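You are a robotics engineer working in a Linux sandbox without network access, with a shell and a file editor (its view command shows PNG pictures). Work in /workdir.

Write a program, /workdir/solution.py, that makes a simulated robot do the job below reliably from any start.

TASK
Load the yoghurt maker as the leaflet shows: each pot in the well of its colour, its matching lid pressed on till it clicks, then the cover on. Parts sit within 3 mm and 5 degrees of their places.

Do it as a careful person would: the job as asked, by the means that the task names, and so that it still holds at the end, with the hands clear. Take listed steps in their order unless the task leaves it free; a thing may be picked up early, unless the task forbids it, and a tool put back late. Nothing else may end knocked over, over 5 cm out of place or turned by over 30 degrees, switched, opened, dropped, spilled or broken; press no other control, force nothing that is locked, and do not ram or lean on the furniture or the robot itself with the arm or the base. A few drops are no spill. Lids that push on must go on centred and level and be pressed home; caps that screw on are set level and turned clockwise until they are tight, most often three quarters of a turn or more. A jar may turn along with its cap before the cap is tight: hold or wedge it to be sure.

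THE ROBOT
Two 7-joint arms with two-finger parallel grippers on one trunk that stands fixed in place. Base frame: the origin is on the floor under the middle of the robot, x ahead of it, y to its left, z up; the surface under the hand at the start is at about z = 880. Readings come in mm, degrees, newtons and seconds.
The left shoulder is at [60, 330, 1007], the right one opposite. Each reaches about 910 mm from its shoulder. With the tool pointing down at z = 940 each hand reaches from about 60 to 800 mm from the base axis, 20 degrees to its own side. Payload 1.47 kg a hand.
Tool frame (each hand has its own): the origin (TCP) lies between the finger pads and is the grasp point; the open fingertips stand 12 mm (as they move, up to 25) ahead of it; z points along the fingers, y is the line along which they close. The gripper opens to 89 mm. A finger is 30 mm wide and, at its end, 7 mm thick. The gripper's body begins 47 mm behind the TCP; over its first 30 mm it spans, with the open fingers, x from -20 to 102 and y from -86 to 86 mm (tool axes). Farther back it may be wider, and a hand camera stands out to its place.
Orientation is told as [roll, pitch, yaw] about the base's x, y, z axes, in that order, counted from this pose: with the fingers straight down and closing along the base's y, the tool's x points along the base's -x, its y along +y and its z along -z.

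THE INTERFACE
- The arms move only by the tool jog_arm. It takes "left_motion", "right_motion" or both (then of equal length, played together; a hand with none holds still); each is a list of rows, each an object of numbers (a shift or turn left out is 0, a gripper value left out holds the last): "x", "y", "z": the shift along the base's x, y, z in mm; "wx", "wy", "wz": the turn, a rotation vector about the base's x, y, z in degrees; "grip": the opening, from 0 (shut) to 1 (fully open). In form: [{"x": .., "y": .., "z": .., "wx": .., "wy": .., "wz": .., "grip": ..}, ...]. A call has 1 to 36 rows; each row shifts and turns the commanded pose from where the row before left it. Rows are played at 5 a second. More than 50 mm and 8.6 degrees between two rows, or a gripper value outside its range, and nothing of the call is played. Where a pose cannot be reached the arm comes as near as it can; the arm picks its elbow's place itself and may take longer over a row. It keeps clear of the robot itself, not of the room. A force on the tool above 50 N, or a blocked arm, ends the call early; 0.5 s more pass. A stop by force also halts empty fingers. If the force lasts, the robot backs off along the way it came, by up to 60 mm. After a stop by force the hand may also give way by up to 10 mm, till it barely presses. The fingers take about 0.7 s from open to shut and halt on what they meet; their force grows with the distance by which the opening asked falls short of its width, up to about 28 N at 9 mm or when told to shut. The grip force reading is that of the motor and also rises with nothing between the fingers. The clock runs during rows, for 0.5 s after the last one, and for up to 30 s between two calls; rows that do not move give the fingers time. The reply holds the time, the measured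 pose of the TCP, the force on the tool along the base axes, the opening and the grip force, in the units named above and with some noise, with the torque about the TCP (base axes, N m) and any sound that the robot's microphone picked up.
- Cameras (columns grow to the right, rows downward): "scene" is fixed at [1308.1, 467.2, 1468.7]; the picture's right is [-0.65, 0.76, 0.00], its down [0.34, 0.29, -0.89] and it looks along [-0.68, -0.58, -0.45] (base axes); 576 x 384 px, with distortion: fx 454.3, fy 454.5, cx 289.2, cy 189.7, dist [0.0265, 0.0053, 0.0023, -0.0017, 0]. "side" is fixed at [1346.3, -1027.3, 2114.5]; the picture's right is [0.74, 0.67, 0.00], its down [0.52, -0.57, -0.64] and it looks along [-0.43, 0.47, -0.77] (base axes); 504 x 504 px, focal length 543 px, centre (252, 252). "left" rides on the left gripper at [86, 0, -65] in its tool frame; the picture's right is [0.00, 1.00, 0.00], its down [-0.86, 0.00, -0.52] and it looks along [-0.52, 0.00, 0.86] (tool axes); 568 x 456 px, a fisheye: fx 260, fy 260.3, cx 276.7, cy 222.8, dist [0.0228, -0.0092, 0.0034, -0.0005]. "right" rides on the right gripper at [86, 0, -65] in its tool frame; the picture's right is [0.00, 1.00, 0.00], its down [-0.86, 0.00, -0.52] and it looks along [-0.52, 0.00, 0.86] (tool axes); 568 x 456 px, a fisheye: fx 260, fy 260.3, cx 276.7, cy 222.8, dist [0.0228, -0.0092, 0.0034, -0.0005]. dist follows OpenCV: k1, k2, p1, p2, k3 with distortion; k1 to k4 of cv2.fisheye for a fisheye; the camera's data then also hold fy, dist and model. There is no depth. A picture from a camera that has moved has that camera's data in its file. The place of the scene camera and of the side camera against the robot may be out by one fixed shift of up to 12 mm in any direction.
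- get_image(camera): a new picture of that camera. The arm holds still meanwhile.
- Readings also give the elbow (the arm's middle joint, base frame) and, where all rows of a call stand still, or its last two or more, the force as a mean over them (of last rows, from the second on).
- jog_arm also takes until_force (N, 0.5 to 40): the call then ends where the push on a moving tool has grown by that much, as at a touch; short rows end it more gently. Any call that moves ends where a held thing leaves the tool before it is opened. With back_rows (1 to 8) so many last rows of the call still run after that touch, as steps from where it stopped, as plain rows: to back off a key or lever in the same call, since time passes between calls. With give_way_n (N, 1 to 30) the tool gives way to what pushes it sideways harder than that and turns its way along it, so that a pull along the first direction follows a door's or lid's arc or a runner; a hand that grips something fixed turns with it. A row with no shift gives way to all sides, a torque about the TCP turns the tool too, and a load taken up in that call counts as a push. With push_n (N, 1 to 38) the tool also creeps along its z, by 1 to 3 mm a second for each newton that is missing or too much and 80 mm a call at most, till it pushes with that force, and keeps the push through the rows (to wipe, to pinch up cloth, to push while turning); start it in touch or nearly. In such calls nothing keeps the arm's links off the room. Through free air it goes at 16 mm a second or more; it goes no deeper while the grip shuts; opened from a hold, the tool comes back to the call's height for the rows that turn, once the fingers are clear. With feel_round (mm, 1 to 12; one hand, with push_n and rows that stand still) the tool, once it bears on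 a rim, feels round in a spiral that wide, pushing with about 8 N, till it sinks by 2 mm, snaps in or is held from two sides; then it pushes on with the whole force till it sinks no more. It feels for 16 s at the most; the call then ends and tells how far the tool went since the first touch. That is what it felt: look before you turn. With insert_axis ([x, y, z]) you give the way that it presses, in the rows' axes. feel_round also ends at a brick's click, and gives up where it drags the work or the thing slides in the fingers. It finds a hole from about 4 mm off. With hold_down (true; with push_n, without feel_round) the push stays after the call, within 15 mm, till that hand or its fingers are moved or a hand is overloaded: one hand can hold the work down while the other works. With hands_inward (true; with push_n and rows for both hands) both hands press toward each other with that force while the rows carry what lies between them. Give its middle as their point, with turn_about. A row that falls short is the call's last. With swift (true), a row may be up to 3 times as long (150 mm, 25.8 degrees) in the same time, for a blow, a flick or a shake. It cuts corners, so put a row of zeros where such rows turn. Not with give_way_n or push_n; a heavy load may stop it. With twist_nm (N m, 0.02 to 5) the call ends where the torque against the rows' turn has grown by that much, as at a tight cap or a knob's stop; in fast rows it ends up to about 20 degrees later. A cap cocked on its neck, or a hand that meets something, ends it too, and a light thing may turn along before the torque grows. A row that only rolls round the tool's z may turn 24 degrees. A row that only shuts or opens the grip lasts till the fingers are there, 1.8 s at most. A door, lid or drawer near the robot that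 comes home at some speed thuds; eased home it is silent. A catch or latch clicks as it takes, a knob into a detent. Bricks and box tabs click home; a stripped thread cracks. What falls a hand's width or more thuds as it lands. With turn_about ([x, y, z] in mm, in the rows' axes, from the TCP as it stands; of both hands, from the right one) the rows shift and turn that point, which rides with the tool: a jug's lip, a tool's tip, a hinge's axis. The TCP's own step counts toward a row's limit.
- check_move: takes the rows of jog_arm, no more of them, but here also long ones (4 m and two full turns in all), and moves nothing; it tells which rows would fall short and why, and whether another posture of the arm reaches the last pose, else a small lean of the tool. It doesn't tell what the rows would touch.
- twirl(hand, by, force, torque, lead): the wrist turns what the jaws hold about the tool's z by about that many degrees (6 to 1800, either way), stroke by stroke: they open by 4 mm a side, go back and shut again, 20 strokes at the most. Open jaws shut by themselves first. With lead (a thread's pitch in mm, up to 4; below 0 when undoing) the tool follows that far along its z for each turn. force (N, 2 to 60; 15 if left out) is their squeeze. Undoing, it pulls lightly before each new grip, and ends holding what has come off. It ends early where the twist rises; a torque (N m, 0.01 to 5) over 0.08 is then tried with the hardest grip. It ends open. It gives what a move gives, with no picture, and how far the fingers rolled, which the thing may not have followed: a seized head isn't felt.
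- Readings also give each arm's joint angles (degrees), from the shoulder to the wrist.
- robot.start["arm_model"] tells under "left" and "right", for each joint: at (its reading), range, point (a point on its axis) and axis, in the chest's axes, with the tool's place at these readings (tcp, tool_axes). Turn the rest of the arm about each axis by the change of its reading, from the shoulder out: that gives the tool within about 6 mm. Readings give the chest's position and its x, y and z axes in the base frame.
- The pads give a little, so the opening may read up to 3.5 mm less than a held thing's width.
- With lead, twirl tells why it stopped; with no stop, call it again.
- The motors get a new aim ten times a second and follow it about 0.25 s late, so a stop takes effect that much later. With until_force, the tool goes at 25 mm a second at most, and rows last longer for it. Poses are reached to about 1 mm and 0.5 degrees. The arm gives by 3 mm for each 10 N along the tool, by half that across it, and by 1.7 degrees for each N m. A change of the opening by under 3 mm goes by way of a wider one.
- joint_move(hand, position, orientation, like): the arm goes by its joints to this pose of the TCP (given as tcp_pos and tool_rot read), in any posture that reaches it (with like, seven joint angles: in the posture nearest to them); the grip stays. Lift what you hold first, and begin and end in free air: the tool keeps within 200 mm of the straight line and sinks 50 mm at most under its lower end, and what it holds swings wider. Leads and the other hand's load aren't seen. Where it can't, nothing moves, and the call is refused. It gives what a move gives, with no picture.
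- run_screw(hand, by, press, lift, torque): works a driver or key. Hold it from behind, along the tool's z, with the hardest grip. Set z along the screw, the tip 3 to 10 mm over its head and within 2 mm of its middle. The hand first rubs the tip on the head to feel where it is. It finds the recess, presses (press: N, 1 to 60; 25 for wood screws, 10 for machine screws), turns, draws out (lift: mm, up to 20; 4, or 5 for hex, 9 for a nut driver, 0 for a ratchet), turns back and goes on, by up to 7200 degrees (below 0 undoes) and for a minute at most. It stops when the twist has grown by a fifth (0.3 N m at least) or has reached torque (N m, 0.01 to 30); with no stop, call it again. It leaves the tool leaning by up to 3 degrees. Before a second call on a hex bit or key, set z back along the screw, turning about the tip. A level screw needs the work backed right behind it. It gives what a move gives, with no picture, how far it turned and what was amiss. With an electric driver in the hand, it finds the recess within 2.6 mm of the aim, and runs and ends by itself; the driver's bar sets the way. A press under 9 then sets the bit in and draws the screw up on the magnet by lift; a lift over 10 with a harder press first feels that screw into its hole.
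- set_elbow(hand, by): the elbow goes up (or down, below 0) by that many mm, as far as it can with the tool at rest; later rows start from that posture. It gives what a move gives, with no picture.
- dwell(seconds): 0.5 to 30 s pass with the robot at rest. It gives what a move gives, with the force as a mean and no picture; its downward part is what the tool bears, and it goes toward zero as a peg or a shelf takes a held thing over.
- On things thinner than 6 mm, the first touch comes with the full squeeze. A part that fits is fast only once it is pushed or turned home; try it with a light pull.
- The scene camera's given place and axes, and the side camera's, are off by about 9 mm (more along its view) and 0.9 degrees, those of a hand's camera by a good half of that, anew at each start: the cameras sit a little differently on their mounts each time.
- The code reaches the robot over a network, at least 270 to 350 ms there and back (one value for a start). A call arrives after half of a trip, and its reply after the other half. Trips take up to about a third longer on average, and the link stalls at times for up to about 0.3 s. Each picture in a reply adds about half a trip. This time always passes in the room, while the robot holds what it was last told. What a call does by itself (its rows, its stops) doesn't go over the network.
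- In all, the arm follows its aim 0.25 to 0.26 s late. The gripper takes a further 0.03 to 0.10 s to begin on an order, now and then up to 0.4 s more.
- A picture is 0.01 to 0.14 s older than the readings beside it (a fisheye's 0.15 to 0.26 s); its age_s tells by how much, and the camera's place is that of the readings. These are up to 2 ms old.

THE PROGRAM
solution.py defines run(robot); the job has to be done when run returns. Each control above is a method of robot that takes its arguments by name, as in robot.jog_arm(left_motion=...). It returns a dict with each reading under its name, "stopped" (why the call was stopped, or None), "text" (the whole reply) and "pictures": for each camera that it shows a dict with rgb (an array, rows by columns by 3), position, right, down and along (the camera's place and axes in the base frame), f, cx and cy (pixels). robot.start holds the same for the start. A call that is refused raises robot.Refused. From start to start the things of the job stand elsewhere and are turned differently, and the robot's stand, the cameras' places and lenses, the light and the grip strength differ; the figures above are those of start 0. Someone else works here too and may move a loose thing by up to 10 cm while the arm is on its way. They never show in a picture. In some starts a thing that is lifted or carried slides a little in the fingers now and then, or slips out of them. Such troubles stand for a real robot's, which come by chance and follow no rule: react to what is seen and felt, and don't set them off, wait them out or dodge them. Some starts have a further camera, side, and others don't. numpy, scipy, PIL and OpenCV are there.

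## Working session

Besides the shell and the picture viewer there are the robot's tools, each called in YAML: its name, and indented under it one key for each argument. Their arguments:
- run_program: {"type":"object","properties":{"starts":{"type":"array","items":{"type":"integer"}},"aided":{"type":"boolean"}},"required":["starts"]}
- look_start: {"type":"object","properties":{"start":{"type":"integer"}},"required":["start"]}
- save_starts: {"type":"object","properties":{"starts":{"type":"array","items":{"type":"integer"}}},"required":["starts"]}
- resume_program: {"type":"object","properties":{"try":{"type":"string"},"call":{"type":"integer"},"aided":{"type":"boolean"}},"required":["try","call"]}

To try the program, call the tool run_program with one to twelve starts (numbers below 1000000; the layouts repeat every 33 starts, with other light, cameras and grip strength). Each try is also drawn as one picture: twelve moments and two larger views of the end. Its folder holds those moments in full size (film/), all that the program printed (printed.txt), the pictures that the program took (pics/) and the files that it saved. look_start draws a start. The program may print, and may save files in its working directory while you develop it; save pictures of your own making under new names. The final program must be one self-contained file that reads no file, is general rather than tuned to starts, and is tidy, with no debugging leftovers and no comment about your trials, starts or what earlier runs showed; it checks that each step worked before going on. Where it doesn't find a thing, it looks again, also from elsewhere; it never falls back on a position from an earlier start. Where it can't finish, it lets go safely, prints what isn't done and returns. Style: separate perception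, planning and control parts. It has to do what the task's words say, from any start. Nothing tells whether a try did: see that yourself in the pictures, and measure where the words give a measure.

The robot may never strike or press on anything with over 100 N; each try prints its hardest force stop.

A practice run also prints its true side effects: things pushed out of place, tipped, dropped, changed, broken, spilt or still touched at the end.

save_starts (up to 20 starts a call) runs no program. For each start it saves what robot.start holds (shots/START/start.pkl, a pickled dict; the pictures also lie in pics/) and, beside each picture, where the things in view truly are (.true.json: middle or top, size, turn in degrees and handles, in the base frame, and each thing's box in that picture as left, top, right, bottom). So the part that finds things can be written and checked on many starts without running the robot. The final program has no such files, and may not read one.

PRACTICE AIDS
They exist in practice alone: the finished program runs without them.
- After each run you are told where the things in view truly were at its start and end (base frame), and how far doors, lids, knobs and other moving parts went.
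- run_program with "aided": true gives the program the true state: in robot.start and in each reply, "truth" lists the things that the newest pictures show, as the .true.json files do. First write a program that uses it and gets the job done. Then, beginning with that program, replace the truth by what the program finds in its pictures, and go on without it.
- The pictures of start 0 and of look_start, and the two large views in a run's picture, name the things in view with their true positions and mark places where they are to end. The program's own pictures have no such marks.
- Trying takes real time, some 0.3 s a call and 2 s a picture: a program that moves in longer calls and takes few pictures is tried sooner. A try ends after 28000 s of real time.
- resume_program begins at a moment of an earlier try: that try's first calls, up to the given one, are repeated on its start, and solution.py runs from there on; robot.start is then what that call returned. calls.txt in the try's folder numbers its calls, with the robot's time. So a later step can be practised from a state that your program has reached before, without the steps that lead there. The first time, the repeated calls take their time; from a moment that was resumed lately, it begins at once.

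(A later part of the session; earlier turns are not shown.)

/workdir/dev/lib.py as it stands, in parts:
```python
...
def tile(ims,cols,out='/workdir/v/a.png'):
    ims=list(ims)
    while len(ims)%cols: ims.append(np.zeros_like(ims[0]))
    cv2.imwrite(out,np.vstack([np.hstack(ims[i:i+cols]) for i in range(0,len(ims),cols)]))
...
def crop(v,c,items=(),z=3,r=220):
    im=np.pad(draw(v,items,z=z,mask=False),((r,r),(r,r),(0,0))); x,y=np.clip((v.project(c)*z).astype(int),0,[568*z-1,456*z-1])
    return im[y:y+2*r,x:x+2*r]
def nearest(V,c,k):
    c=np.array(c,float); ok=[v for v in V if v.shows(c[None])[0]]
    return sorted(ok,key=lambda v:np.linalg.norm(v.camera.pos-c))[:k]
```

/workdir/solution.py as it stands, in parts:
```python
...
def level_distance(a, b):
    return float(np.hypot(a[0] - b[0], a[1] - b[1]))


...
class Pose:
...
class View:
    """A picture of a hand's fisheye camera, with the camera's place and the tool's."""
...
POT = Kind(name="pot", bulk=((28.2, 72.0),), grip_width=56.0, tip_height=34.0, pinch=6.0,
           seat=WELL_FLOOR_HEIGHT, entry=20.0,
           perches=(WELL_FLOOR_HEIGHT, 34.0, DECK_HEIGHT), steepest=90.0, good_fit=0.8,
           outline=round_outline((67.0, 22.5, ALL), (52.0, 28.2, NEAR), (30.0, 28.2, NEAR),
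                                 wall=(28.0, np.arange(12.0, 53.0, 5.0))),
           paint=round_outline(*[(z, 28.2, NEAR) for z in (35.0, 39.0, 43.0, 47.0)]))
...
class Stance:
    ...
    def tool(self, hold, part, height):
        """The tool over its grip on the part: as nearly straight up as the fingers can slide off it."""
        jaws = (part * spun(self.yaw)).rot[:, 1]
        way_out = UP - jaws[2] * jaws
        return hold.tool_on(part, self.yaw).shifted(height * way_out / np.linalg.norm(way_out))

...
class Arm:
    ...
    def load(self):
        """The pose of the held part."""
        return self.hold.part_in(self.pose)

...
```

View /workdir/runs/029_start104/film.png

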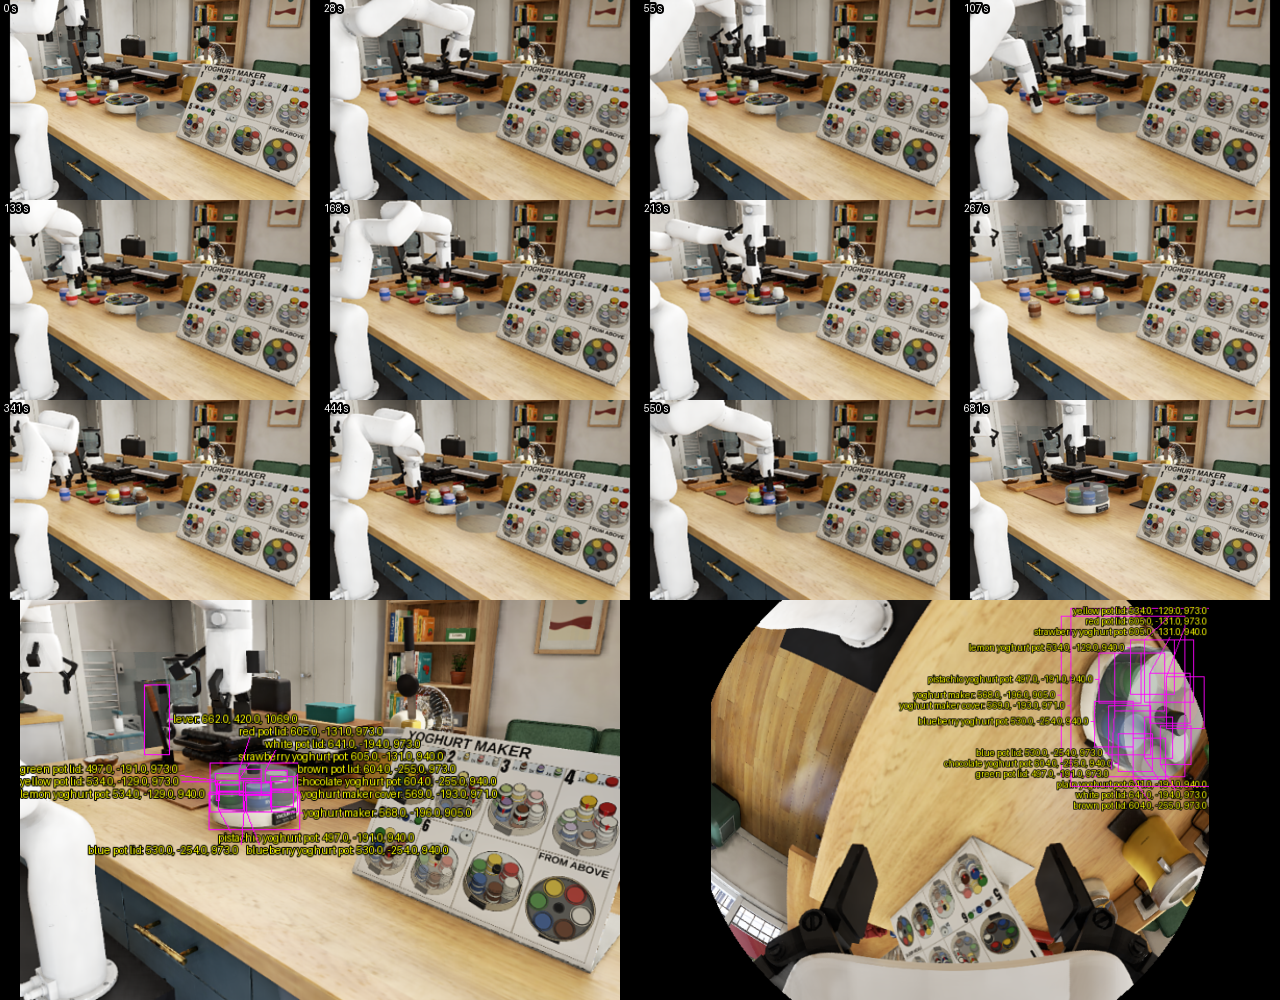

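run_program:
  starts: [108,109,110,111,112,117,121,122,127,130]

```text
start 108: the program ran to its end; ended at 679 s after 360 calls; force stops 0; side effects: none; picture: runs/030_start108/film.png
truly, at the start (base frame, mm): yoghurt maker middle [605.0, -230.0, 905.0], turned -90.0 degrees; plain yoghurt pot middle [666.0, -40.0, 925.0], turned 116.0 degrees; strawberry yoghurt pot middle [610.0, 125.0, 925.0], turned -65.0 degrees; lemon yoghurt pot middle [697.0, 211.0, 925.0], turned -110.0 degrees; pistachio yoghurt pot middle [610.0, 211.0, 925.0], turned -74.0 degrees; blueberry yoghurt pot middle [437.0, -122.0, 916.0], turned 179.0 degrees; chocolate yoghurt pot middle [697.0, 125.0, 925.0], turned -101.0 degrees; yoghurt maker cover middle [606.0, -482.0, 927.0], turned -97.0 degrees; white pot lid middle [487.0, 181.0, 897.0], turned -32.0 degrees; red pot lid middle [535.0, -64.0, 897.0], turned 15.0 degrees; yellow pot lid middle [388.0, -22.0, 888.0], turned -46.0 degrees; green pot lid middle [426.0, 69.0, 888.0], turned -171.0 degrees; blue pot lid middle [610.0, 39.0, 897.0], turned 90.0 degrees; brown pot lid middle [515.0, 23.0, 897.0], turned -173.0 degrees; vent key middle [608.0, 605.0, 982.0], slid to -0.0 (shut 0.0, open 2.0); walnut middle [507.0, 502.0, 903.0], turned -54.0 degrees
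truly, at the end (base frame, mm): yoghurt maker middle [605.0, -230.0, 905.0], turned -90.0 degrees; plain yoghurt pot middle [608.0, -302.0, 940.0], turned 12.0 degrees; strawberry yoghurt pot middle [671.0, -266.0, 940.0], turned -75.0 degrees; lemon yoghurt pot middle [670.0, -193.0, 940.0], turned 165.0 degrees; pistachio yoghurt pot middle [608.0, -157.0, 940.0], turned 168.0 degrees; blueberry yoghurt pot middle [546.0, -194.0, 940.0], turned 83.0 degrees; chocolate yoghurt pot middle [546.0, -266.0, 940.0], turned 167.0 degrees; yoghurt maker cover middle [609.0, -231.0, 971.0], turned -4.0 degrees; white pot lid middle [608.0, -302.0, 973.0], turned 156.0 degrees; red pot lid middle [671.0, -266.0, 973.0], turned -98.0 degrees; yellow pot lid middle [670.0, -193.0, 973.0], turned -94.0 degrees; green pot lid middle [608.0, -157.0, 973.0], turned 168.0 degrees; blue pot lid middle [546.0, -194.0, 973.0], turned -8.0 degrees; brown pot lid middle [546.0, -266.0, 973.0], turned 139.0 degrees; walnut middle [507.0, 502.0, 903.0], turned -54.0 degrees; nut bowl middle [520.0, 510.0, 901.0], turned 90.0 degrees
truly, parts that move: vent key slides from 0 (shut) to 2 (open) mm: -0 at the start, -0 to -0 on the way, -0 at the end; switch turns from -7 (shut) to 7 (open) degrees: -7 at the start, -7 to -7 on the way, -7 at the end; lever turns from 0 (shut) to 85 (open) degrees: 0.1 at the start, 0.1 to 0.1 on the way, 0.1 at the end; sandwich press switch turns from -7 (shut) to 7 (open) degrees: -7 at the start, -7 to -7 on the way, -7 at the end; second upper bench drawer from the left slides from 0 (shut) to 405 (open) mm: 0 at the start, 0 to 0 on the way, 0 at the end; reamer turns from 0 (shut) to 90 (open) degrees: 0 at the start, 0 to 0 on the way, 0 at the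 end; third upper bench drawer from the left slides from 0 (shut) to 405 (open) mm: 0 at the start, 0 to 0 on the way, 0 at the end
red pot: the fingers did not get round it; looking again
cover: it slipped out of the fingers; looking again
The yoghurt maker is loaded and covered.

start 109: the program ran to its end; ended at 706 s after 345 calls; force stops 0; side effects: none; picture: runs/030_start109/film.png
truly, at the start (base frame, mm): yoghurt maker middle [660.0, -174.0, 905.0], turned -89.0 degrees; plain yoghurt pot middle [741.0, 134.0, 925.0], turned -112.0 degrees; strawberry yoghurt pot middle [426.0, 17.0, 916.0], turned -162.0 degrees; lemon yoghurt pot middle [747.0, 261.0, 925.0], turned -110.0 degrees; pistachio yoghurt pot middle [660.0, 261.0, 925.0], turned -74.0 degrees; blueberry yoghurt pot middle [740.0, 25.0, 925.0], turned -54.0 degrees; chocolate yoghurt pot middle [646.0, 181.0, 925.0], turned -93.0 degrees; yoghurt maker cover middle [653.0, -424.0, 927.0], turned -83.0 degrees; white pot lid middle [543.0, 291.0, 896.0], turned -164.0 degrees; red pot lid middle [573.0, 3.0, 897.0], turned 90.0 degrees; yellow pot lid middle [660.0, 3.0, 897.0], turned 90.0 degrees; green pot lid middle [573.0, 175.0, 897.0], turned 90.0 degrees; blue pot lid middle [660.0, 89.0, 897.0], turned 90.0 degrees; brown pot lid middle [427.0, 120.0, 888.0], turned 106.0 degrees; yoghurt pot board middle [660.0, 132.0, 884.0], turned -90.0 degrees; second upper bench drawer from the left middle [463.0, 67.0, 754.0], slid to 0.0 (shut 0.0, open 405.0)
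truly, at the end (base frame, mm): yoghurt maker middle [660.0, -174.0, 905.0], turned -89.0 degrees; plain yoghurt pot middle [666.0, -246.0, 940.0], turned 105.0 degrees; strawberry yoghurt pot middle [726.0, -208.0, 940.0], turned 64.0 degrees; lemon yoghurt pot middle [723.0, -136.0, 940.0], turned -173.0 degrees; pistachio yoghurt pot middle [661.0, -102.0, 940.0], turned 170.0 degrees; blueberry yoghurt pot middle [601.0, -140.0, 940.0], turned -88.0 degrees; chocolate yoghurt pot middle [601.0, -212.0, 940.0], turned 178.0 degrees; yoghurt maker cover middle [663.0, -174.0, 971.0], turned -60.0 degrees; white pot lid middle [666.0, -246.0, 973.0], turned -97.0 degrees; red pot lid middle [726.0, -208.0, 973.0], turned -33.0 degrees; yellow pot lid middle [723.0, -136.0, 973.0], turned 82.0 degrees; green pot lid middle [661.0, -102.0, 973.0], turned 69.0 degrees; blue pot lid middle [601.0, -140.0, 973.0], turned 127.0 degrees; brown pot lid middle [601.0, -212.0, 973.0], turned 47.0 degrees; walnut middle [557.0, 552.0, 903.0], turned -54.0 degrees; nut bowl middle [570.0, 560.0, 901.0], turned 90.0 degrees
truly, parts that move: second upper bench drawer from the left slides from 0 (shut) to 405 (open) mm: 0 at the start, 0 to 0 on the way, 0 at the end; switch turns from -7 (shut) to 7 (open) degrees: -7 at the start, -7 to -7 on the way, -7 at the end; third upper bench drawer from the left slides from 0 (shut) to 405 (open) mm: 0 at the start, 0 to 0 on the way, 0 at the end; lever turns from 0 (shut) to 85 (open) degrees: 0.1 at the start, 0.1 to 0.1 on the way, 0.1 at the end; sandwich press switch turns from -7 (shut) to 7 (open) degrees: -7 at the start, -7 to -7 on the way, -7 at the end; second lower bench drawer from the left slides from 0 (shut) to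 405 (open) mm: 0 at the start, 0 to 0 on the way, 0 at the end; reamer turns from 0 (shut) to 90 (open) degrees: 0 at the start, 0 to 0 on the way, 0 at the end
The yoghurt maker is loaded and covered.

start 110: the program ran to its end; ended at 675 s after 331 calls; force stops 0; side effects: none; picture: runs/030_start110/film.png
truly, at the start (base frame, mm): yoghurt maker middle [609.0, -238.0, 905.0], turned -89.0 degrees; plain yoghurt pot middle [697.0, 39.0, 925.0], turned -92.0 degrees; strawberry yoghurt pot middle [611.0, 181.0, 925.0], turned 17.0 degrees; lemon yoghurt pot middle [697.0, 211.0, 925.0], turned -110.0 degrees; pistachio yoghurt pot middle [523.0, 232.0, 925.0], turned -115.0 degrees; blueberry yoghurt pot middle [697.0, -47.0, 925.0], turned -83.0 degrees; chocolate yoghurt pot middle [697.0, 125.0, 925.0], turned -101.0 degrees; yoghurt maker cover middle [586.0, -490.0, 927.0], turned -88.0 degrees; white pot lid middle [392.0, 168.0, 888.0], turned -140.0 degrees; red pot lid middle [612.0, -64.0, 897.0], turned -36.0 degrees; yellow pot lid middle [423.0, -188.0, 888.0], turned -153.0 degrees; green pot lid middle [523.0, 125.0, 897.0], turned 90.0 degrees; blue pot lid middle [581.0, 28.0, 897.0], turned -17.0 degrees; brown pot lid middle [342.0, -83.0, 888.0], turned 93.0 degrees; lever middle [662.0, 370.0, 1069.0], turned to 0.1 degrees (shut 0.0, open 85.0); yoghurt pot board middle [610.0, 82.0, 884.0], turned -90.0 degrees
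truly, at the end (base frame, mm): yoghurt maker middle [609.0, -238.0, 905.0], turned -89.0 degrees; plain yoghurt pot middle [614.0, -310.0, 940.0], turned 5.0 degrees; strawberry yoghurt pot middle [675.0, -273.0, 940.0], turned -96.0 degrees; lemon yoghurt pot middle [674.0, -202.0, 940.0], turned 153.0 degrees; pistachio yoghurt pot middle [610.0, -166.0, 940.0], turned 113.0 degrees; blueberry yoghurt pot middle [549.0, -202.0, 940.0], turned 169.0 degrees; chocolate yoghurt pot middle [549.0, -274.0, 940.0], turned 161.0 degrees; yoghurt maker cover middle [611.0, -238.0, 971.0], turned -61.0 degrees; white pot lid middle [614.0, -310.0, 973.0], turned 36.0 degrees; red pot lid middle [675.0, -273.0, 973.0], turned -125.0 degrees; yellow pot lid middle [674.0, -202.0, 973.0], turned 179.0 degrees; green pot lid middle [610.0, -166.0, 973.0], turned 73.0 degrees; blue pot lid middle [549.0, -202.0, 973.0], turned -121.0 degrees; brown pot lid middle [549.0, -274.0, 973.0], turned 43.0 degrees; walnut middle [507.0, 502.0, 903.0], turned -54.0 degrees; nut bowl middle [520.0, 510.0, 901.0], turned 90.0 degrees
truly, parts that move: lever turns from 0 (shut) to 85 (open) degrees: 0.1 at the start, 0.1 to 0.1 on the way, 0.1 at the end; switch turns from -7 (shut) to 7 (open) degrees: -7 at the start, -7 to -7 on the way, -7 at the end; sandwich press switch turns from -7 (shut) to 7 (open) degrees: -7 at the start, -7 to -7 on the way, -7 at the end; second upper bench drawer from the left slides from 0 (shut) to 405 (open) mm: 0 at the start, 0 to 0 on the way, 0 at the end; reamer turns from 0 (shut) to 90 (open) degrees: 0 at the start, 0 to 0 on the way, 0 at the end; third upper bench drawer from the left slides from 0 (shut) to 405 (open) mm: 0 at the start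, 0 to 0 on the way, 0 at the end
The yoghurt maker is loaded and covered.

start 111: the program ran to its end; ended at 703 s after 352 calls; force stops 0; side effects: none; picture: runs/030_start111/film.png
truly, at the start (base frame, mm): yoghurt maker middle [605.0, -180.0, 905.0], turned -90.0 degrees; plain yoghurt pot middle [697.0, 89.0, 925.0], turned -92.0 degrees; strawberry yoghurt pot middle [459.0, 5.0, 921.0], turned -172.0 degrees; lemon yoghurt pot middle [615.0, 175.0, 925.0], turned -100.0 degrees; pistachio yoghurt pot middle [683.0, 282.0, 925.0], turned 34.0 degrees; blueberry yoghurt pot middle [697.0, 3.0, 925.0], turned -83.0 degrees; chocolate yoghurt pot middle [697.0, 175.0, 925.0], turned -101.0 degrees; yoghurt maker cover middle [566.0, -429.0, 927.0], turned -87.0 degrees; white pot lid middle [523.0, 261.0, 897.0], turned 90.0 degrees; red pot lid middle [412.0, 144.0, 888.0], turned -41.0 degrees; yellow pot lid middle [610.0, 3.0, 897.0], turned 90.0 degrees; green pot lid middle [528.0, 186.0, 897.0], turned -85.0 degrees; blue pot lid middle [610.0, 89.0, 897.0], turned 90.0 degrees; brown pot lid middle [523.0, 89.0, 897.0], turned 90.0 degrees; lever middle [662.0, 420.0, 1069.0], turned to 0.1 degrees (shut 0.0, open 85.0); yoghurt pot board middle [610.0, 132.0, 884.0], turned -90.0 degrees
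truly, at the end (base frame, mm): yoghurt maker middle [605.0, -180.0, 905.0], turned -90.0 degrees; plain yoghurt pot middle [609.0, -252.0, 940.0], turned 12.0 degrees; strawberry yoghurt pot middle [670.0, -216.0, 940.0], turned 140.0 degrees; lemon yoghurt pot middle [671.0, -144.0, 940.0], turned 114.0 degrees; pistachio yoghurt pot middle [609.0, -107.0, 940.0], turned -28.0 degrees; blueberry yoghurt pot middle [546.0, -143.0, 940.0], turned -116.0 degrees; chocolate yoghurt pot middle [547.0, -216.0, 940.0], turned 166.0 degrees; yoghurt maker cover middle [610.0, -181.0, 971.0], turned -61.0 degrees; white pot lid middle [609.0, -252.0, 973.0], turned -161.0 degrees; red pot lid middle [670.0, -216.0, 973.0], turned -160.0 degrees; yellow pot lid middle [671.0, -144.0, 973.0], turned 75.0 degrees; green pot lid middle [609.0, -107.0, 973.0], turned -105.0 degrees; blue pot lid middle [546.0, -143.0, 973.0], turned -16.0 degrees; brown pot lid middle [547.0, -216.0, 973.0], turned 40.0 degrees; lever middle [662.0, 420.0, 1069.0], turned to 0.1 degrees (shut 0.0, open 85.0); walnut middle [507.0, 552.0, 903.0], turned -54.0 degrees
truly, parts that move: lever turns from 0 (shut) to 85 (open) degrees: 0.1 at the start, 0.1 to 0.1 on the way, 0.1 at the end; switch turns from -7 (shut) to 7 (open) degrees: -7 at the start, -7 to -7 on the way, -7 at the end; sandwich press switch turns from -7 (shut) to 7 (open) degrees: -7 at the start, -7 to -7 on the way, -7 at the end; second upper bench drawer from the left slides from 0 (shut) to 405 (open) mm: 0 at the start, 0 to 0 on the way, 0 at the end; reamer turns from 0 (shut) to 90 (open) degrees: 0 at the start, 0 to 0 on the way, 0 at the end
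yellow pot: it is not where it was; looking again
The yoghurt maker is loaded and covered.

start 112: the program ran to its end; ended at 690 s after 347 calls; force stops 0; side effects: none; picture: runs/030_start112/film.png
truly, at the start (base frame, mm): yoghurt maker middle [564.0, -244.0, 905.0], turned 93.0 degrees; plain yoghurt pot middle [697.0, 39.0, 925.0], turned -92.0 degrees; strawberry yoghurt pot middle [596.0, 158.0, 925.0], turned -174.0 degrees; lemon yoghurt pot middle [692.0, 233.0, 925.0], turned 74.0 degrees; pistachio yoghurt pot middle [361.0, -15.0, 916.0], turned -136.0 degrees; blueberry yoghurt pot middle [697.0, -47.0, 925.0], turned -83.0 degrees; chocolate yoghurt pot middle [697.0, 125.0, 925.0], turned -101.0 degrees; yoghurt maker cover middle [549.0, -497.0, 927.0], turned -175.0 degrees; white pot lid middle [495.0, 245.0, 895.0], turned 162.0 degrees; red pot lid middle [470.0, -52.0, 895.0], turned -171.0 degrees; yellow pot lid middle [610.0, -47.0, 897.0], turned 90.0 degrees; green pot lid middle [523.0, 125.0, 897.0], turned 90.0 degrees; blue pot lid middle [606.0, 47.0, 897.0], turned 120.0 degrees; brown pot lid middle [523.0, 39.0, 897.0], turned 90.0 degrees; lever middle [662.0, 370.0, 1069.0], turned to 0.1 degrees (shut 0.0, open 85.0); yoghurt pot board middle [610.0, 82.0, 884.0], turned -90.0 degrees
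truly, at the end (base frame, mm): yoghurt maker middle [564.0, -244.0, 905.0], turned 93.0 degrees; plain yoghurt pot middle [557.0, -172.0, 940.0], turned -166.0 degrees; strawberry yoghurt pot middle [497.0, -211.0, 940.0], turned 153.0 degrees; lemon yoghurt pot middle [500.0, -282.0, 940.0], turned -33.0 degrees; pistachio yoghurt pot middle [566.0, -316.0, 940.0], turned 53.0 degrees; blueberry yoghurt pot middle [625.0, -277.0, 940.0], turned -123.0 degrees; chocolate yoghurt pot middle [622.0, -204.0, 940.0], turned -168.0 degrees; yoghurt maker cover middle [562.0, -244.0, 971.0], turned -147.0 degrees; white pot lid middle [557.0, -172.0, 973.0], turned 25.0 degrees; red pot lid middle [497.0, -211.0, 973.0], turned 87.0 degrees; yellow pot lid middle [500.0, -282.0, 973.0], turned 57.0 degrees; green pot lid middle [566.0, -316.0, 973.0], turned -82.0 degrees; blue pot lid middle [625.0, -277.0, 973.0], turned 21.0 degrees; brown pot lid middle [622.0, -204.0, 973.0], turned 49.0 degrees; walnut middle [508.0, 502.0, 903.0], turned -54.0 degrees; nut bowl middle [520.0, 510.0, 901.0], turned 90.0 degrees
truly, parts that move: lever turns from 0 (shut) to 85 (open) degrees: 0.1 at the start, 0.1 to 0.1 on the way, 0.1 at the end; sandwich press switch turns from -7 (shut) to 7 (open) degrees: -7 at the start, -7 to -7 on the way, -7 at the end; second upper bench drawer from the left slides from 0 (shut) to 405 (open) mm: 0 at the start, 0 to 0 on the way, 0 at the end; switch turns from -7 (shut) to 7 (open) degrees: -7 at the start, -7 to -7 on the way, -7 at the end; reamer turns from 0 (shut) to 90 (open) degrees: 0 at the start, 0 to 0 on the way, 0 at the end
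white pot: the fingers did not get round it; looking again
The yoghurt maker is loaded and covered.

start 117: the program ran to its end; ended at 643 s after 335 calls; force stops 0; side effects: none; picture: runs/030_start117/film.png
truly, at the start (base frame, mm): yoghurt maker middle [605.0, -230.0, 905.0], turned -90.0 degrees; plain yoghurt pot middle [697.0, 39.0, 925.0], turned -92.0 degrees; strawberry yoghurt pot middle [656.0, 212.0, 925.0], turned -130.0 degrees; lemon yoghurt pot middle [367.0, 141.0, 916.0], turned 23.0 degrees; pistachio yoghurt pot middle [395.0, 240.0, 916.0], turned -44.0 degrees; blueberry yoghurt pot middle [697.0, -47.0, 925.0], turned -83.0 degrees; chocolate yoghurt pot middle [697.0, 116.0, 925.0], turned 96.0 degrees; yoghurt maker cover middle [606.0, -497.0, 927.0], turned -90.0 degrees; white pot lid middle [523.0, 211.0, 897.0], turned 90.0 degrees; red pot lid middle [481.0, -69.0, 895.0], turned 10.0 degrees; yellow pot lid middle [573.0, -50.0, 897.0], turned 2.0 degrees; green pot lid middle [523.0, 125.0, 897.0], turned 90.0 degrees; blue pot lid middle [611.0, 91.0, 897.0], turned -158.0 degrees; brown pot lid middle [379.0, 32.0, 888.0], turned 108.0 degrees; yoghurt pot board middle [610.0, 82.0, 884.0], turned -90.0 degrees; lever middle [662.0, 370.0, 1069.0], turned to 0.1 degrees (shut 0.0, open 85.0)
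truly, at the end (base frame, mm): yoghurt maker middle [605.0, -230.0, 905.0], turned -90.0 degrees; plain yoghurt pot middle [608.0, -301.0, 940.0], turned 15.0 degrees; strawberry yoghurt pot middle [671.0, -265.0, 940.0], turned 40.0 degrees; lemon yoghurt pot middle [670.0, -195.0, 940.0], turned -21.0 degrees; pistachio yoghurt pot middle [608.0, -157.0, 940.0], turned -102.0 degrees; blueberry yoghurt pot middle [546.0, -193.0, 940.0], turned -94.0 degrees; chocolate yoghurt pot middle [545.0, -265.0, 940.0], turned 12.0 degrees; yoghurt maker cover middle [608.0, -229.0, 971.0], turned -63.0 degrees; white pot lid middle [608.0, -301.0, 973.0], turned 67.0 degrees; red pot lid middle [671.0, -265.0, 973.0], turned 29.0 degrees; yellow pot lid middle [670.0, -195.0, 973.0], turned -37.0 degrees; green pot lid middle [608.0, -157.0, 973.0], turned 71.0 degrees; blue pot lid middle [546.0, -193.0, 973.0], turned 103.0 degrees; brown pot lid middle [545.0, -265.0, 973.0], turned 49.0 degrees; nut bowl middle [520.0, 510.0, 901.0], turned 90.0 degrees; lever middle [662.0, 370.0, 1069.0], turned to 0.1 degrees (shut 0.0, open 85.0)
truly, parts that move: lever turns from 0 (shut) to 85 (open) degrees: 0.1 at the start, 0.1 to 0.1 on the way, 0.1 at the end; switch turns from -7 (shut) to 7 (open) degrees: -7 at the start, -7 to -7 on the way, -7 at the end; second upper bench drawer from the left slides from 0 (shut) to 405 (open) mm: 0 at the start, 0 to 0 on the way, 0 at the end; sandwich press switch turns from -7 (shut) to 7 (open) degrees: -7 at the start, -7 to -7 on the way, -7 at the end; reamer turns from 0 (shut) to 90 (open) degrees: 0 at the start, 0 to 0 on the way, 0 at the end; third upper bench drawer from the left slides from 0 (shut) to 405 (open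) mm: 0 at the start, 0 to 0 on the way, 0 at the end
red pot: the fingers did not get round it; looking again
The yoghurt maker is loaded and covered.

start 121: the program ran to its end; ended at 654 s after 337 calls; force stops 0; side effects: none; picture: runs/030_start121/film.png
truly, at the start (base frame, mm): yoghurt maker middle [611.0, -284.0, 905.0], turned -90.0 degrees; plain yoghurt pot middle [697.0, -11.0, 925.0], turned -92.0 degrees; strawberry yoghurt pot middle [610.0, 75.0, 925.0], turned -65.0 degrees; lemon yoghurt pot middle [697.0, 161.0, 925.0], turned -110.0 degrees; pistachio yoghurt pot middle [595.0, 192.0, 925.0], turned 158.0 degrees; blueberry yoghurt pot middle [537.0, -44.0, 925.0], turned 91.0 degrees; chocolate yoghurt pot middle [697.0, 75.0, 925.0], turned -101.0 degrees; yoghurt maker cover middle [581.0, -538.0, 927.0], turned -90.0 degrees; white pot lid middle [468.0, 198.0, 893.0], turned -4.0 degrees; red pot lid middle [456.0, -9.0, 893.0], turned -79.0 degrees; yellow pot lid middle [610.0, -97.0, 897.0], turned 90.0 degrees; green pot lid middle [340.0, 58.0, 888.0], turned 102.0 degrees; blue pot lid middle [610.0, -11.0, 897.0], turned 90.0 degrees; brown pot lid middle [421.0, -212.0, 888.0], turned 19.0 degrees; lever middle [662.0, 320.0, 1069.0], turned to 0.1 degrees (shut 0.0, open 85.0); yoghurt pot board middle [610.0, 32.0, 884.0], turned -90.0 degrees
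truly, at the end (base frame, mm): yoghurt maker middle [611.0, -284.0, 905.0], turned -90.0 degrees; plain yoghurt pot middle [616.0, -356.0, 940.0], turned -71.0 degrees; strawberry yoghurt pot middle [677.0, -319.0, 940.0], turned -125.0 degrees; lemon yoghurt pot middle [677.0, -247.0, 940.0], turned -127.0 degrees; pistachio yoghurt pot middle [614.0, -213.0, 940.0], turned 39.0 degrees; blueberry yoghurt pot middle [552.0, -247.0, 940.0], turned -5.0 degrees; chocolate yoghurt pot middle [552.0, -319.0, 940.0], turned 179.0 degrees; yoghurt maker cover middle [613.0, -282.0, 971.0], turned -64.0 degrees; white pot lid middle [616.0, -356.0, 973.0], turned -120.0 degrees; red pot lid middle [677.0, -319.0, 973.0], turned 150.0 degrees; yellow pot lid middle [677.0, -247.0, 973.0], turned 77.0 degrees; green pot lid middle [614.0, -213.0, 973.0], turned -82.0 degrees; blue pot lid middle [552.0, -247.0, 973.0], turned -11.0 degrees; brown pot lid middle [552.0, -319.0, 973.0], turned -11.0 degrees; nut bowl middle [520.0, 460.0, 901.0], turned 90.0 degrees; lever middle [662.0, 320.0, 1069.0], turned to 0.1 degrees (shut 0.0, open 85.0)
truly, parts that move: lever turns from 0 (shut) to 85 (open) degrees: 0.1 at the start, 0.1 to 0.1 on the way, 0.1 at the end; switch turns from -7 (shut) to 7 (open) degrees: -7 at the start, -7 to -7 on the way, -7 at the end; vent key slides from 0 (shut) to 2 (open) mm: -0 at the start, -0 to -0 on the way, -0 at the end; second upper bench drawer from the left slides from 0 (shut) to 405 (open) mm: 0 at the start, 0 to 0 on the way, 0 at the end; sandwich press switch turns from -7 (shut) to 7 (open) degrees: -7 at the start, -7 to -7 on the way, -7 at the end; reamer turns from 0 (shut) to 90 (open) degrees: 0 at the start, 0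 to 0 on the way, 0 at the end; third upper bench drawer from the left slides from 0 (shut) to 405 (open) mm: 0 at the start, 0 to 0 on the way, 0 at the end
yellow pot: the fingers did not get round it; looking again
The yoghurt maker is loaded and covered.

start 122: the program ran to its end; ended at 603 s after 296 calls; force stops 0; side effects: none; picture: runs/030_start122/film.png
truly, at the start (base frame, mm): yoghurt maker middle [595.0, -135.0, 905.0], turned -92.0 degrees; plain yoghurt pot middle [695.0, 138.0, 925.0], turned -90.0 degrees; strawberry yoghurt pot middle [605.0, 221.0, 925.0], turned -63.0 degrees; lemon yoghurt pot middle [690.0, 310.0, 925.0], turned -108.0 degrees; pistachio yoghurt pot middle [568.0, 319.0, 925.0], turned -66.0 degrees; blueberry yoghurt pot middle [697.0, 52.0, 925.0], turned -81.0 degrees; chocolate yoghurt pot middle [692.0, 224.0, 925.0], turned -99.0 degrees; yoghurt maker cover middle [605.0, -385.0, 927.0], turned -97.0 degrees; white pot lid middle [371.0, 104.0, 888.0], turned -66.0 degrees; red pot lid middle [389.0, 272.0, 888.0], turned -25.0 degrees; yellow pot lid middle [616.0, 99.0, 897.0], turned 163.0 degrees; green pot lid middle [518.0, 219.0, 897.0], turned 92.0 degrees; blue pot lid middle [473.0, 50.0, 896.0], turned 82.0 degrees; brown pot lid middle [521.0, 133.0, 897.0], turned 92.0 degrees; lever middle [662.0, 470.0, 1069.0], turned to 0.1 degrees (shut 0.0, open 85.0); yoghurt pot board middle [607.0, 178.0, 884.0], turned -88.0 degrees
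truly, at the end (base frame, mm): yoghurt maker middle [595.0, -135.0, 905.0], turned -92.0 degrees; plain yoghurt pot middle [597.0, -206.0, 940.0], turned 106.0 degrees; strawberry yoghurt pot middle [660.0, -173.0, 940.0], turned -157.0 degrees; lemon yoghurt pot middle [661.0, -101.0, 940.0], turned 174.0 degrees; pistachio yoghurt pot middle [599.0, -63.0, 940.0], turned -149.0 degrees; blueberry yoghurt pot middle [536.0, -97.0, 940.0], turned -90.0 degrees; chocolate yoghurt pot middle [534.0, -169.0, 940.0], turned -103.0 degrees; yoghurt maker cover middle [598.0, -136.0, 971.0], turned -71.0 degrees; white pot lid middle [597.0, -206.0, 973.0], turned -92.0 degrees; red pot lid middle [660.0, -173.0, 973.0], turned -177.0 degrees; yellow pot lid middle [661.0, -101.0, 973.0], turned 117.0 degrees; green pot lid middle [599.0, -63.0, 973.0], turned 60.0 degrees; blue pot lid middle [536.0, -97.0, 973.0], turned 119.0 degrees; brown pot lid middle [534.0, -169.0, 973.0], turned 38.0 degrees; lever middle [662.0, 470.0, 1069.0], turned to 0.1 degrees (shut 0.0, open 85.0); nut bowl middle [520.0, 610.0, 901.0], turned 90.0 degrees
truly, parts that move: lever turns from 0 (shut) to 85 (open) degrees: 0.1 at the start, 0.1 to 0.1 on the way, 0.1 at the end; switch turns from -7 (shut) to 7 (open) degrees: -7 at the start, -7 to -7 on the way, -7 at the end; second upper bench drawer from the left slides from 0 (shut) to 405 (open) mm: 0 at the start, 0 to 0 on the way, 0 at the end; sandwich press switch turns from -7 (shut) to 7 (open) degrees: -7 at the start, -7 to -7 on the way, -7 at the end; third upper bench drawer from the left slides from 0 (shut) to 405 (open) mm: 0 at the start, 0 to 0 on the way, 0 at the end
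The yoghurt maker is loaded and covered.

start 127: the program ran to its end; ended at 722 s after 365 calls; force stops 0; side effects: none; picture: runs/030_start127/film.png
truly, at the start (base frame, mm): yoghurt maker middle [605.0, -230.0, 905.0], turned -90.0 degrees; plain yoghurt pot middle [697.0, 39.0, 925.0], turned -92.0 degrees; strawberry yoghurt pot middle [521.0, 141.0, 925.0], turned -70.0 degrees; lemon yoghurt pot middle [697.0, 211.0, 925.0], turned -110.0 degrees; pistachio yoghurt pot middle [538.0, 244.0, 925.0], turned 177.0 degrees; blueberry yoghurt pot middle [697.0, -47.0, 925.0], turned -83.0 degrees; chocolate yoghurt pot middle [697.0, 125.0, 925.0], turned -101.0 degrees; yoghurt maker cover middle [543.0, -474.0, 927.0], turned -3.0 degrees; white pot lid middle [382.0, 159.0, 888.0], turned -104.0 degrees; red pot lid middle [523.0, -47.0, 897.0], turned 90.0 degrees; yellow pot lid middle [606.0, -66.0, 897.0], turned -7.0 degrees; green pot lid middle [425.0, -182.0, 888.0], turned 77.0 degrees; blue pot lid middle [610.0, 39.0, 897.0], turned 90.0 degrees; brown pot lid middle [465.0, 34.0, 894.0], turned -107.0 degrees; lever middle [662.0, 370.0, 1069.0], turned to 0.1 degrees (shut 0.0, open 85.0); yoghurt pot board middle [610.0, 82.0, 884.0], turned -90.0 degrees
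truly, at the end (base frame, mm): yoghurt maker middle [605.0, -230.0, 905.0], turned -90.0 degrees; plain yoghurt pot middle [608.0, -301.0, 940.0], turned 89.0 degrees; strawberry yoghurt pot middle [671.0, -265.0, 940.0], turned -123.0 degrees; lemon yoghurt pot middle [671.0, -194.0, 940.0], turned 165.0 degrees; pistachio yoghurt pot middle [607.0, -158.0, 940.0], turned 56.0 degrees; blueberry yoghurt pot middle [547.0, -194.0, 940.0], turned -93.0 degrees; chocolate yoghurt pot middle [545.0, -266.0, 940.0], turned -127.0 degrees; yoghurt maker cover middle [609.0, -231.0, 971.0], turned 20.0 degrees; white pot lid middle [608.0, -301.0, 973.0], turned 71.0 degrees; red pot lid middle [671.0, -265.0, 973.0], turned -6.0 degrees; yellow pot lid middle [671.0, -194.0, 973.0], turned -2.0 degrees; green pot lid middle [607.0, -158.0, 973.0], turned 84.0 degrees; blue pot lid middle [547.0, -194.0, 973.0], turned -9.0 degrees; brown pot lid middle [545.0, -266.0, 973.0], turned -150.0 degrees; walnut middle [507.0, 502.0, 903.0], turned -54.0 degrees; nut bowl middle [520.0, 510.0, 901.0], turned 90.0 degrees
truly, parts that move: lever turns from 0 (shut) to 85 (open) degrees: 0.1 at the start, 0.1 to 0.1 on the way, 0.1 at the end; switch turns from -7 (shut) to 7 (open) degrees: -7 at the start, -7 to -7 on the way, -7 at the end; sandwich press switch turns from -7 (shut) to 7 (open) degrees: -7 at the start, -7 to -7 on the way, -7 at the end; reamer turns from 0 (shut) to 90 (open) degrees: 0 at the start, 0 to 0 on the way, 0 at the end; second upper bench drawer from the left slides from 0 (shut) to 405 (open) mm: 0 at the start, 0 to 0 on the way, 0 at the end; third upper bench drawer from the left slides from 0 (shut) to 405 (open) mm: 0 at the start, 0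 to 0 on the way, 0 at the end
white pot: it slipped out of the fingers; looking again
brown pot: it slipped out of the fingers; looking again
The yoghurt maker is loaded and covered.

start 130: the program ran to its end; ended at 660 s after 346 calls; force stops 0; side effects: none; picture: runs/030_start130/film.png
truly, at the start (base frame, mm): yoghurt maker middle [605.0, -280.0, 905.0], turned -90.0 degrees; plain yoghurt pot middle [676.0, 6.0, 925.0], turned -88.0 degrees; strawberry yoghurt pot middle [583.0, 86.0, 925.0], turned -61.0 degrees; lemon yoghurt pot middle [665.0, 177.0, 925.0], turned -106.0 degrees; pistachio yoghurt pot middle [578.0, 171.0, 925.0], turned -70.0 degrees; blueberry yoghurt pot middle [682.0, -80.0, 925.0], turned -79.0 degrees; chocolate yoghurt pot middle [670.0, 91.0, 925.0], turned -97.0 degrees; yoghurt maker cover middle [617.0, -527.0, 927.0], turned -93.0 degrees; white pot lid middle [453.0, -101.0, 894.0], turned -74.0 degrees; red pot lid middle [561.0, -110.0, 897.0], turned -98.0 degrees; yellow pot lid middle [435.0, -260.0, 888.0], turned 80.0 degrees; green pot lid middle [436.0, 73.0, 894.0], turned 115.0 degrees; blue pot lid middle [589.0, 0.0, 897.0], turned 94.0 degrees; brown pot lid middle [502.0, -6.0, 897.0], turned 94.0 degrees; vent key middle [608.0, 555.0, 982.0], slid to -0.0 (shut 0.0, open 2.0); walnut middle [521.0, 475.0, 902.0], turned -178.0 degrees
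truly, at the end (base frame, mm): yoghurt maker middle [605.0, -280.0, 905.0], turned -90.0 degrees; plain yoghurt pot middle [609.0, -351.0, 940.0], turned 10.0 degrees; strawberry yoghurt pot middle [672.0, -315.0, 940.0], turned 28.0 degrees; lemon yoghurt pot middle [671.0, -244.0, 940.0], turned 67.0 degrees; pistachio yoghurt pot middle [607.0, -209.0, 940.0], turned -170.0 degrees; blueberry yoghurt pot middle [546.0, -243.0, 940.0], turned -169.0 degrees; chocolate yoghurt pot middle [547.0, -315.0, 940.0], turned 179.0 degrees; yoghurt maker cover middle [609.0, -281.0, 971.0], turned -69.0 degrees; white pot lid middle [609.0, -351.0, 973.0], turned 137.0 degrees; red pot lid middle [672.0, -315.0, 973.0], turned 161.0 degrees; yellow pot lid middle [671.0, -244.0, 973.0], turned 62.0 degrees; green pot lid middle [607.0, -209.0, 973.0], turned 94.0 degrees; blue pot lid middle [546.0, -243.0, 973.0], turned -7.0 degrees; brown pot lid middle [547.0, -315.0, 973.0], turned 48.0 degrees; nut bowl middle [520.0, 460.0, 901.0], turned 90.0 degrees; lever middle [662.0, 320.0, 1069.0], turned to 0.1 degrees (shut 0.0, open 85.0)
truly, parts that move: vent key slides from 0 (shut) to 2 (open) mm: -0 at the start, -0 to -0 on the way, -0 at the end; switch turns from -7 (shut) to 7 (open) degrees: -7 at the start, -7 to -7 on the way, -7 at the end; lever turns from 0 (shut) to 85 (open) degrees: 0.1 at the start, 0.1 to 0.1 on the way, 0.1 at the end; second upper bench drawer from the left slides from 0 (shut) to 405 (open) mm: 0 at the start, 0 to 0 on the way, 0 at the end; sandwich press switch turns from -7 (shut) to 7 (open) degrees: -7 at the start, -7 to -7 on the way, -7 at the end; reamer turns from 0 (shut) to 90 (open) degrees: 0 at the start, 0 to 0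 on the way, 0 at the end; third upper bench drawer from the left slides from 0 (shut) to 405 (open) mm: 0 at the start, 0 to 0 on the way, 0 at the end
yellow pot: the fingers did not get round it; looking again
The yoghurt maker is loaded and covered.
```

```bash
cd /workdir; python3 dev/tol.py x <<'EOF'
D={108:(605,-230,-90,608,-302,671,-266,670,-193,608,-157,546,-194,546,-266,609,-231),
109:(660,-174,-89,666,-246,726,-208,723,-136,661,-102,601,-140,601,-212,663,-174),
110:(609,-238,-89,614,-310,675,-273,674,-202,610,-166,549,-202,549,-274,611,-238),
111:(605,-180,-90,609,-252,670,-216,671,-144,609,-107,546,-143,547,-216,610,-181),
112:(564,-244,93,557,-172,497,-211,500,-282,566,-316,625,-277,622,-204,562,-244),
117:(605,-230,-90,608,-301,671,-265,670,-195,608,-157,546,-193,545,-265,608,-229),
121:(611,-284,-90,616,-356,677,-319,677,-247,614,-213,552,-247,552,-319,613,-282),
122:(595,-135,-92,597,-206,660,-173,661,-101,599,-63,536,-97,534,-169,598,-136),
127:(605,-230,-90,608,-301,671,-265,671,-194,607,-158,547,-194,545,-266,609,-231),
130:(605,-280,-90,609,-351,672,-315,671,-244,607,-209,546,-243,547,-315,609,-281)}
EOF
head -c 1500 runs/030_start108/calls.txt; ls runs/030_start108/pics | head -8; ls runs/030_start108/pics | wc -l; cat $(ls runs/030_start108/pics/*.json | sed -n 9p) | head -c 600
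```

```text
108 pots [0.3 0.3 1.2 1.  0.1 0.1] cover 1.2 cover vs pots 1.6
109 pots [1.4 0.9 2.2 1.  1.2 1.1] cover 0.3 cover vs pots 0.0
110 pots [0.4 0.3 1.1 1.  1.1 1.9] cover 1.3 cover vs pots 0.8
111 pots [0.7 0.7 0.3 1.2 1.  1.1] cover 2.0 cover vs pots 1.9
112 pots [0.3 0.7 1.4 1.5 0.2 1.3] cover 1.3 cover vs pots 0.9
117 pots [1.  1.1 1.2 1.  1.  1.4] cover 1.0 cover vs pots 0.3
121 pots [1.7 1.1 1.1 1.  1.  1. ] cover 2.4 cover vs pots 2.2
122 pots [1.6 0.7 0.9 1.8 1.2 0.7] cover 0.9 cover vs pots 1.2
127 pots [1.  1.1 0.3 1.3 1.1 0.9] cover 1.2 cover vs pots 1.6
130 pots [1.2 1.7 0.3 1.6 1.  1.5] cover 1.2 cover vs pots 1.5
1 1.9 s jog_arm
2 9.3 s jog_arm
3 10.5 s set_elbow
4 13.2 s jog_arm
5 13.4 s get_image
6 15.0 s set_elbow
7 17.1 s jog_arm
8 17.4 s get_image
9 18.7 s set_elbow
10 20.7 s jog_arm
11 21.0 s get_image
12 22.2 s set_elbow
13 24.2 s jog_arm
14 24.5 s get_image
15 26.7 s jog_arm
16 27.0 s get_image
17 31.2 s jog_arm
18 31.5 s get_image
19 35.3 s jog_arm
20 35.6 s get_image
21 36.8 s set_elbow
22 39.0 s jog_arm
23 39.3 s get_image
24 43.3 s jog_arm
25 43.6 s get_image
26 46.6 s set_elbow
27 51.1 s jog_arm
28 51.4 s get_image
29 53.6 s jog_arm
30 53.9 s get_image
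31 55.2 s set_elbow
32 57.2 s jog_arm
33 57.5 s get_image
34 59.6 s jog_arm
35 59.9 s get_image
36 62.0 s jog_arm
37 62.3 s get_image
38 64.6 s jog_arm
39 64.9 s get_image
40 67.9 s jog_arm
41 68.2 s get_image
42 89.2 s jog_arm
43 89.5 s get_image
44 92.6 s jog_arm
45 95.4 s jog_arm
46 97.1 s jog_arm
47 99.4 s jog_arm
48 99.7 s get_image
49 104.3 s jog_arm
50 104.6 s get_image
51 109.4 s jog_arm
52 111.2 s jog_arm
53 112.4 s jog_arm
54 114.8 s jog_arm
55 115.1 s get_image
56 118.5 s jog_arm
57 120.2 s set_elbow
58 124.2 s jog_arm
59 124.5 s get_image
60 127.9 s jog_arm
61 130.5 s jog_arm
62 132.2 s jog_arm
63 134.6 s jog_arm
64 134.9 s get_image
65 140.5 s jog_arm
66 140.8 s get_image
67 143.7 s jog_arm
68 145.1 s jog_arm
69 148.1 s jog_arm
70 149.3 s jog_arm
71 151.3 s jog_arm
72 151.6 s get_image
73 156.5 s jog_arm
74 157.8 s set_elbow
75 160.9 s jog_arm
76 161.2 s get_image
77 164.2 s jog_arm
78 167.0 s jog_arm
79 168.6 000_left.json
000_left.png
000_right.json
000_right.png
000_scene.json
000_scene.png
000_side.json
000_side.png
216
{"position": [291.2, -96.4, 1205.5], "right": [-0.144, 0.9896, -0.0026], "down": [0.8469, 0.1246, 0.5169], "along": [0.5119, 0.0723, -0.856], "f": 260.0, "cx": 276.7, "cy": 222.8, "fy": 260.3, "dist": [0.0228, -0.0092, 0.0034, -0.0005], "model": "fisheye", "age_s": 0.195}
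```

```bash
cd /workdir/dev; cat > t50.py <<'EOF'
from lib import *
ims=[]
for run in ('029_start104','030_start108','030_start112','030_start117','030_start121','030_start130','029_start100','030_start111'):
    fs=sorted((f for f in glob.glob(f'/workdir/runs/{run}/pics/*.json') if '/000_' not in f),key=lambda f:int(f.split('/')[-1].split('_')[0]))
    def view(f): return S.View(dict(json.load(open(f)),rgb=cv2.imread(f[:-4]+'png')[...,::-1]),67.,np.zeros(6))
    V=[view(f) for f in fs]; T=np.array([v.tool.pos for v in V])
    k=[i for i in range(17,len(T)) if np.linalg.norm(T[i]-[340,421,1170])<15][0]
    print(run,'last look over',T[k-1].round(),'next pick over',T[k+10].round(),round(S.level_distance(T[k-1],T[k+10])))
    c=np.r_[T[k-1][:2],930.]; o=[(S.POT.outline,S.Pose(np.r_[c[:2],882.]))]
    ims+= [cv2.resize(np.ascontiguousarray(V[k-1].picture['rgb'][:,56:512,::-1]),(320,320)),crop(nearest(V[k:k+10],c,1)[0],c,o,z=1,r=160)]
tile(ims,4)
EOF
OMP_NUM_THREADS=1 timeout 300 python3 t50.py; cd ..; cmp solution.py keep/final_029.py && cmp solution.py runs/030_start130/solution.py && echo same
```

```text
029_start104 last look over [ 350.  -48. 1027.] next pick over [ 327. -110. 1029.] 65
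030_start108 last look over [ 611.  126. 1026.] next pick over [ 524.  106. 1029.] 89
030_start112 last look over [ 695.   41. 1033.] next pick over [ 676.   60. 1032.] 26
030_start117 last look over [ 656.  213. 1028.] next pick over [ 697.  185. 1033.] 50
030_start121 last look over [ 339.  -92. 1029.] next pick over [ 275. -131. 1030.] 75
030_start130 last look over [ 663.  178. 1026.] next pick over [ 663.  178. 1026.] 1
029_start100 last look over [698. 125. 996.] next pick over [666.  53. 997.] 79
030_start111 last look over [ 618.  175. 1030.] next pick over [ 642.  221. 1033.] 52
same
```

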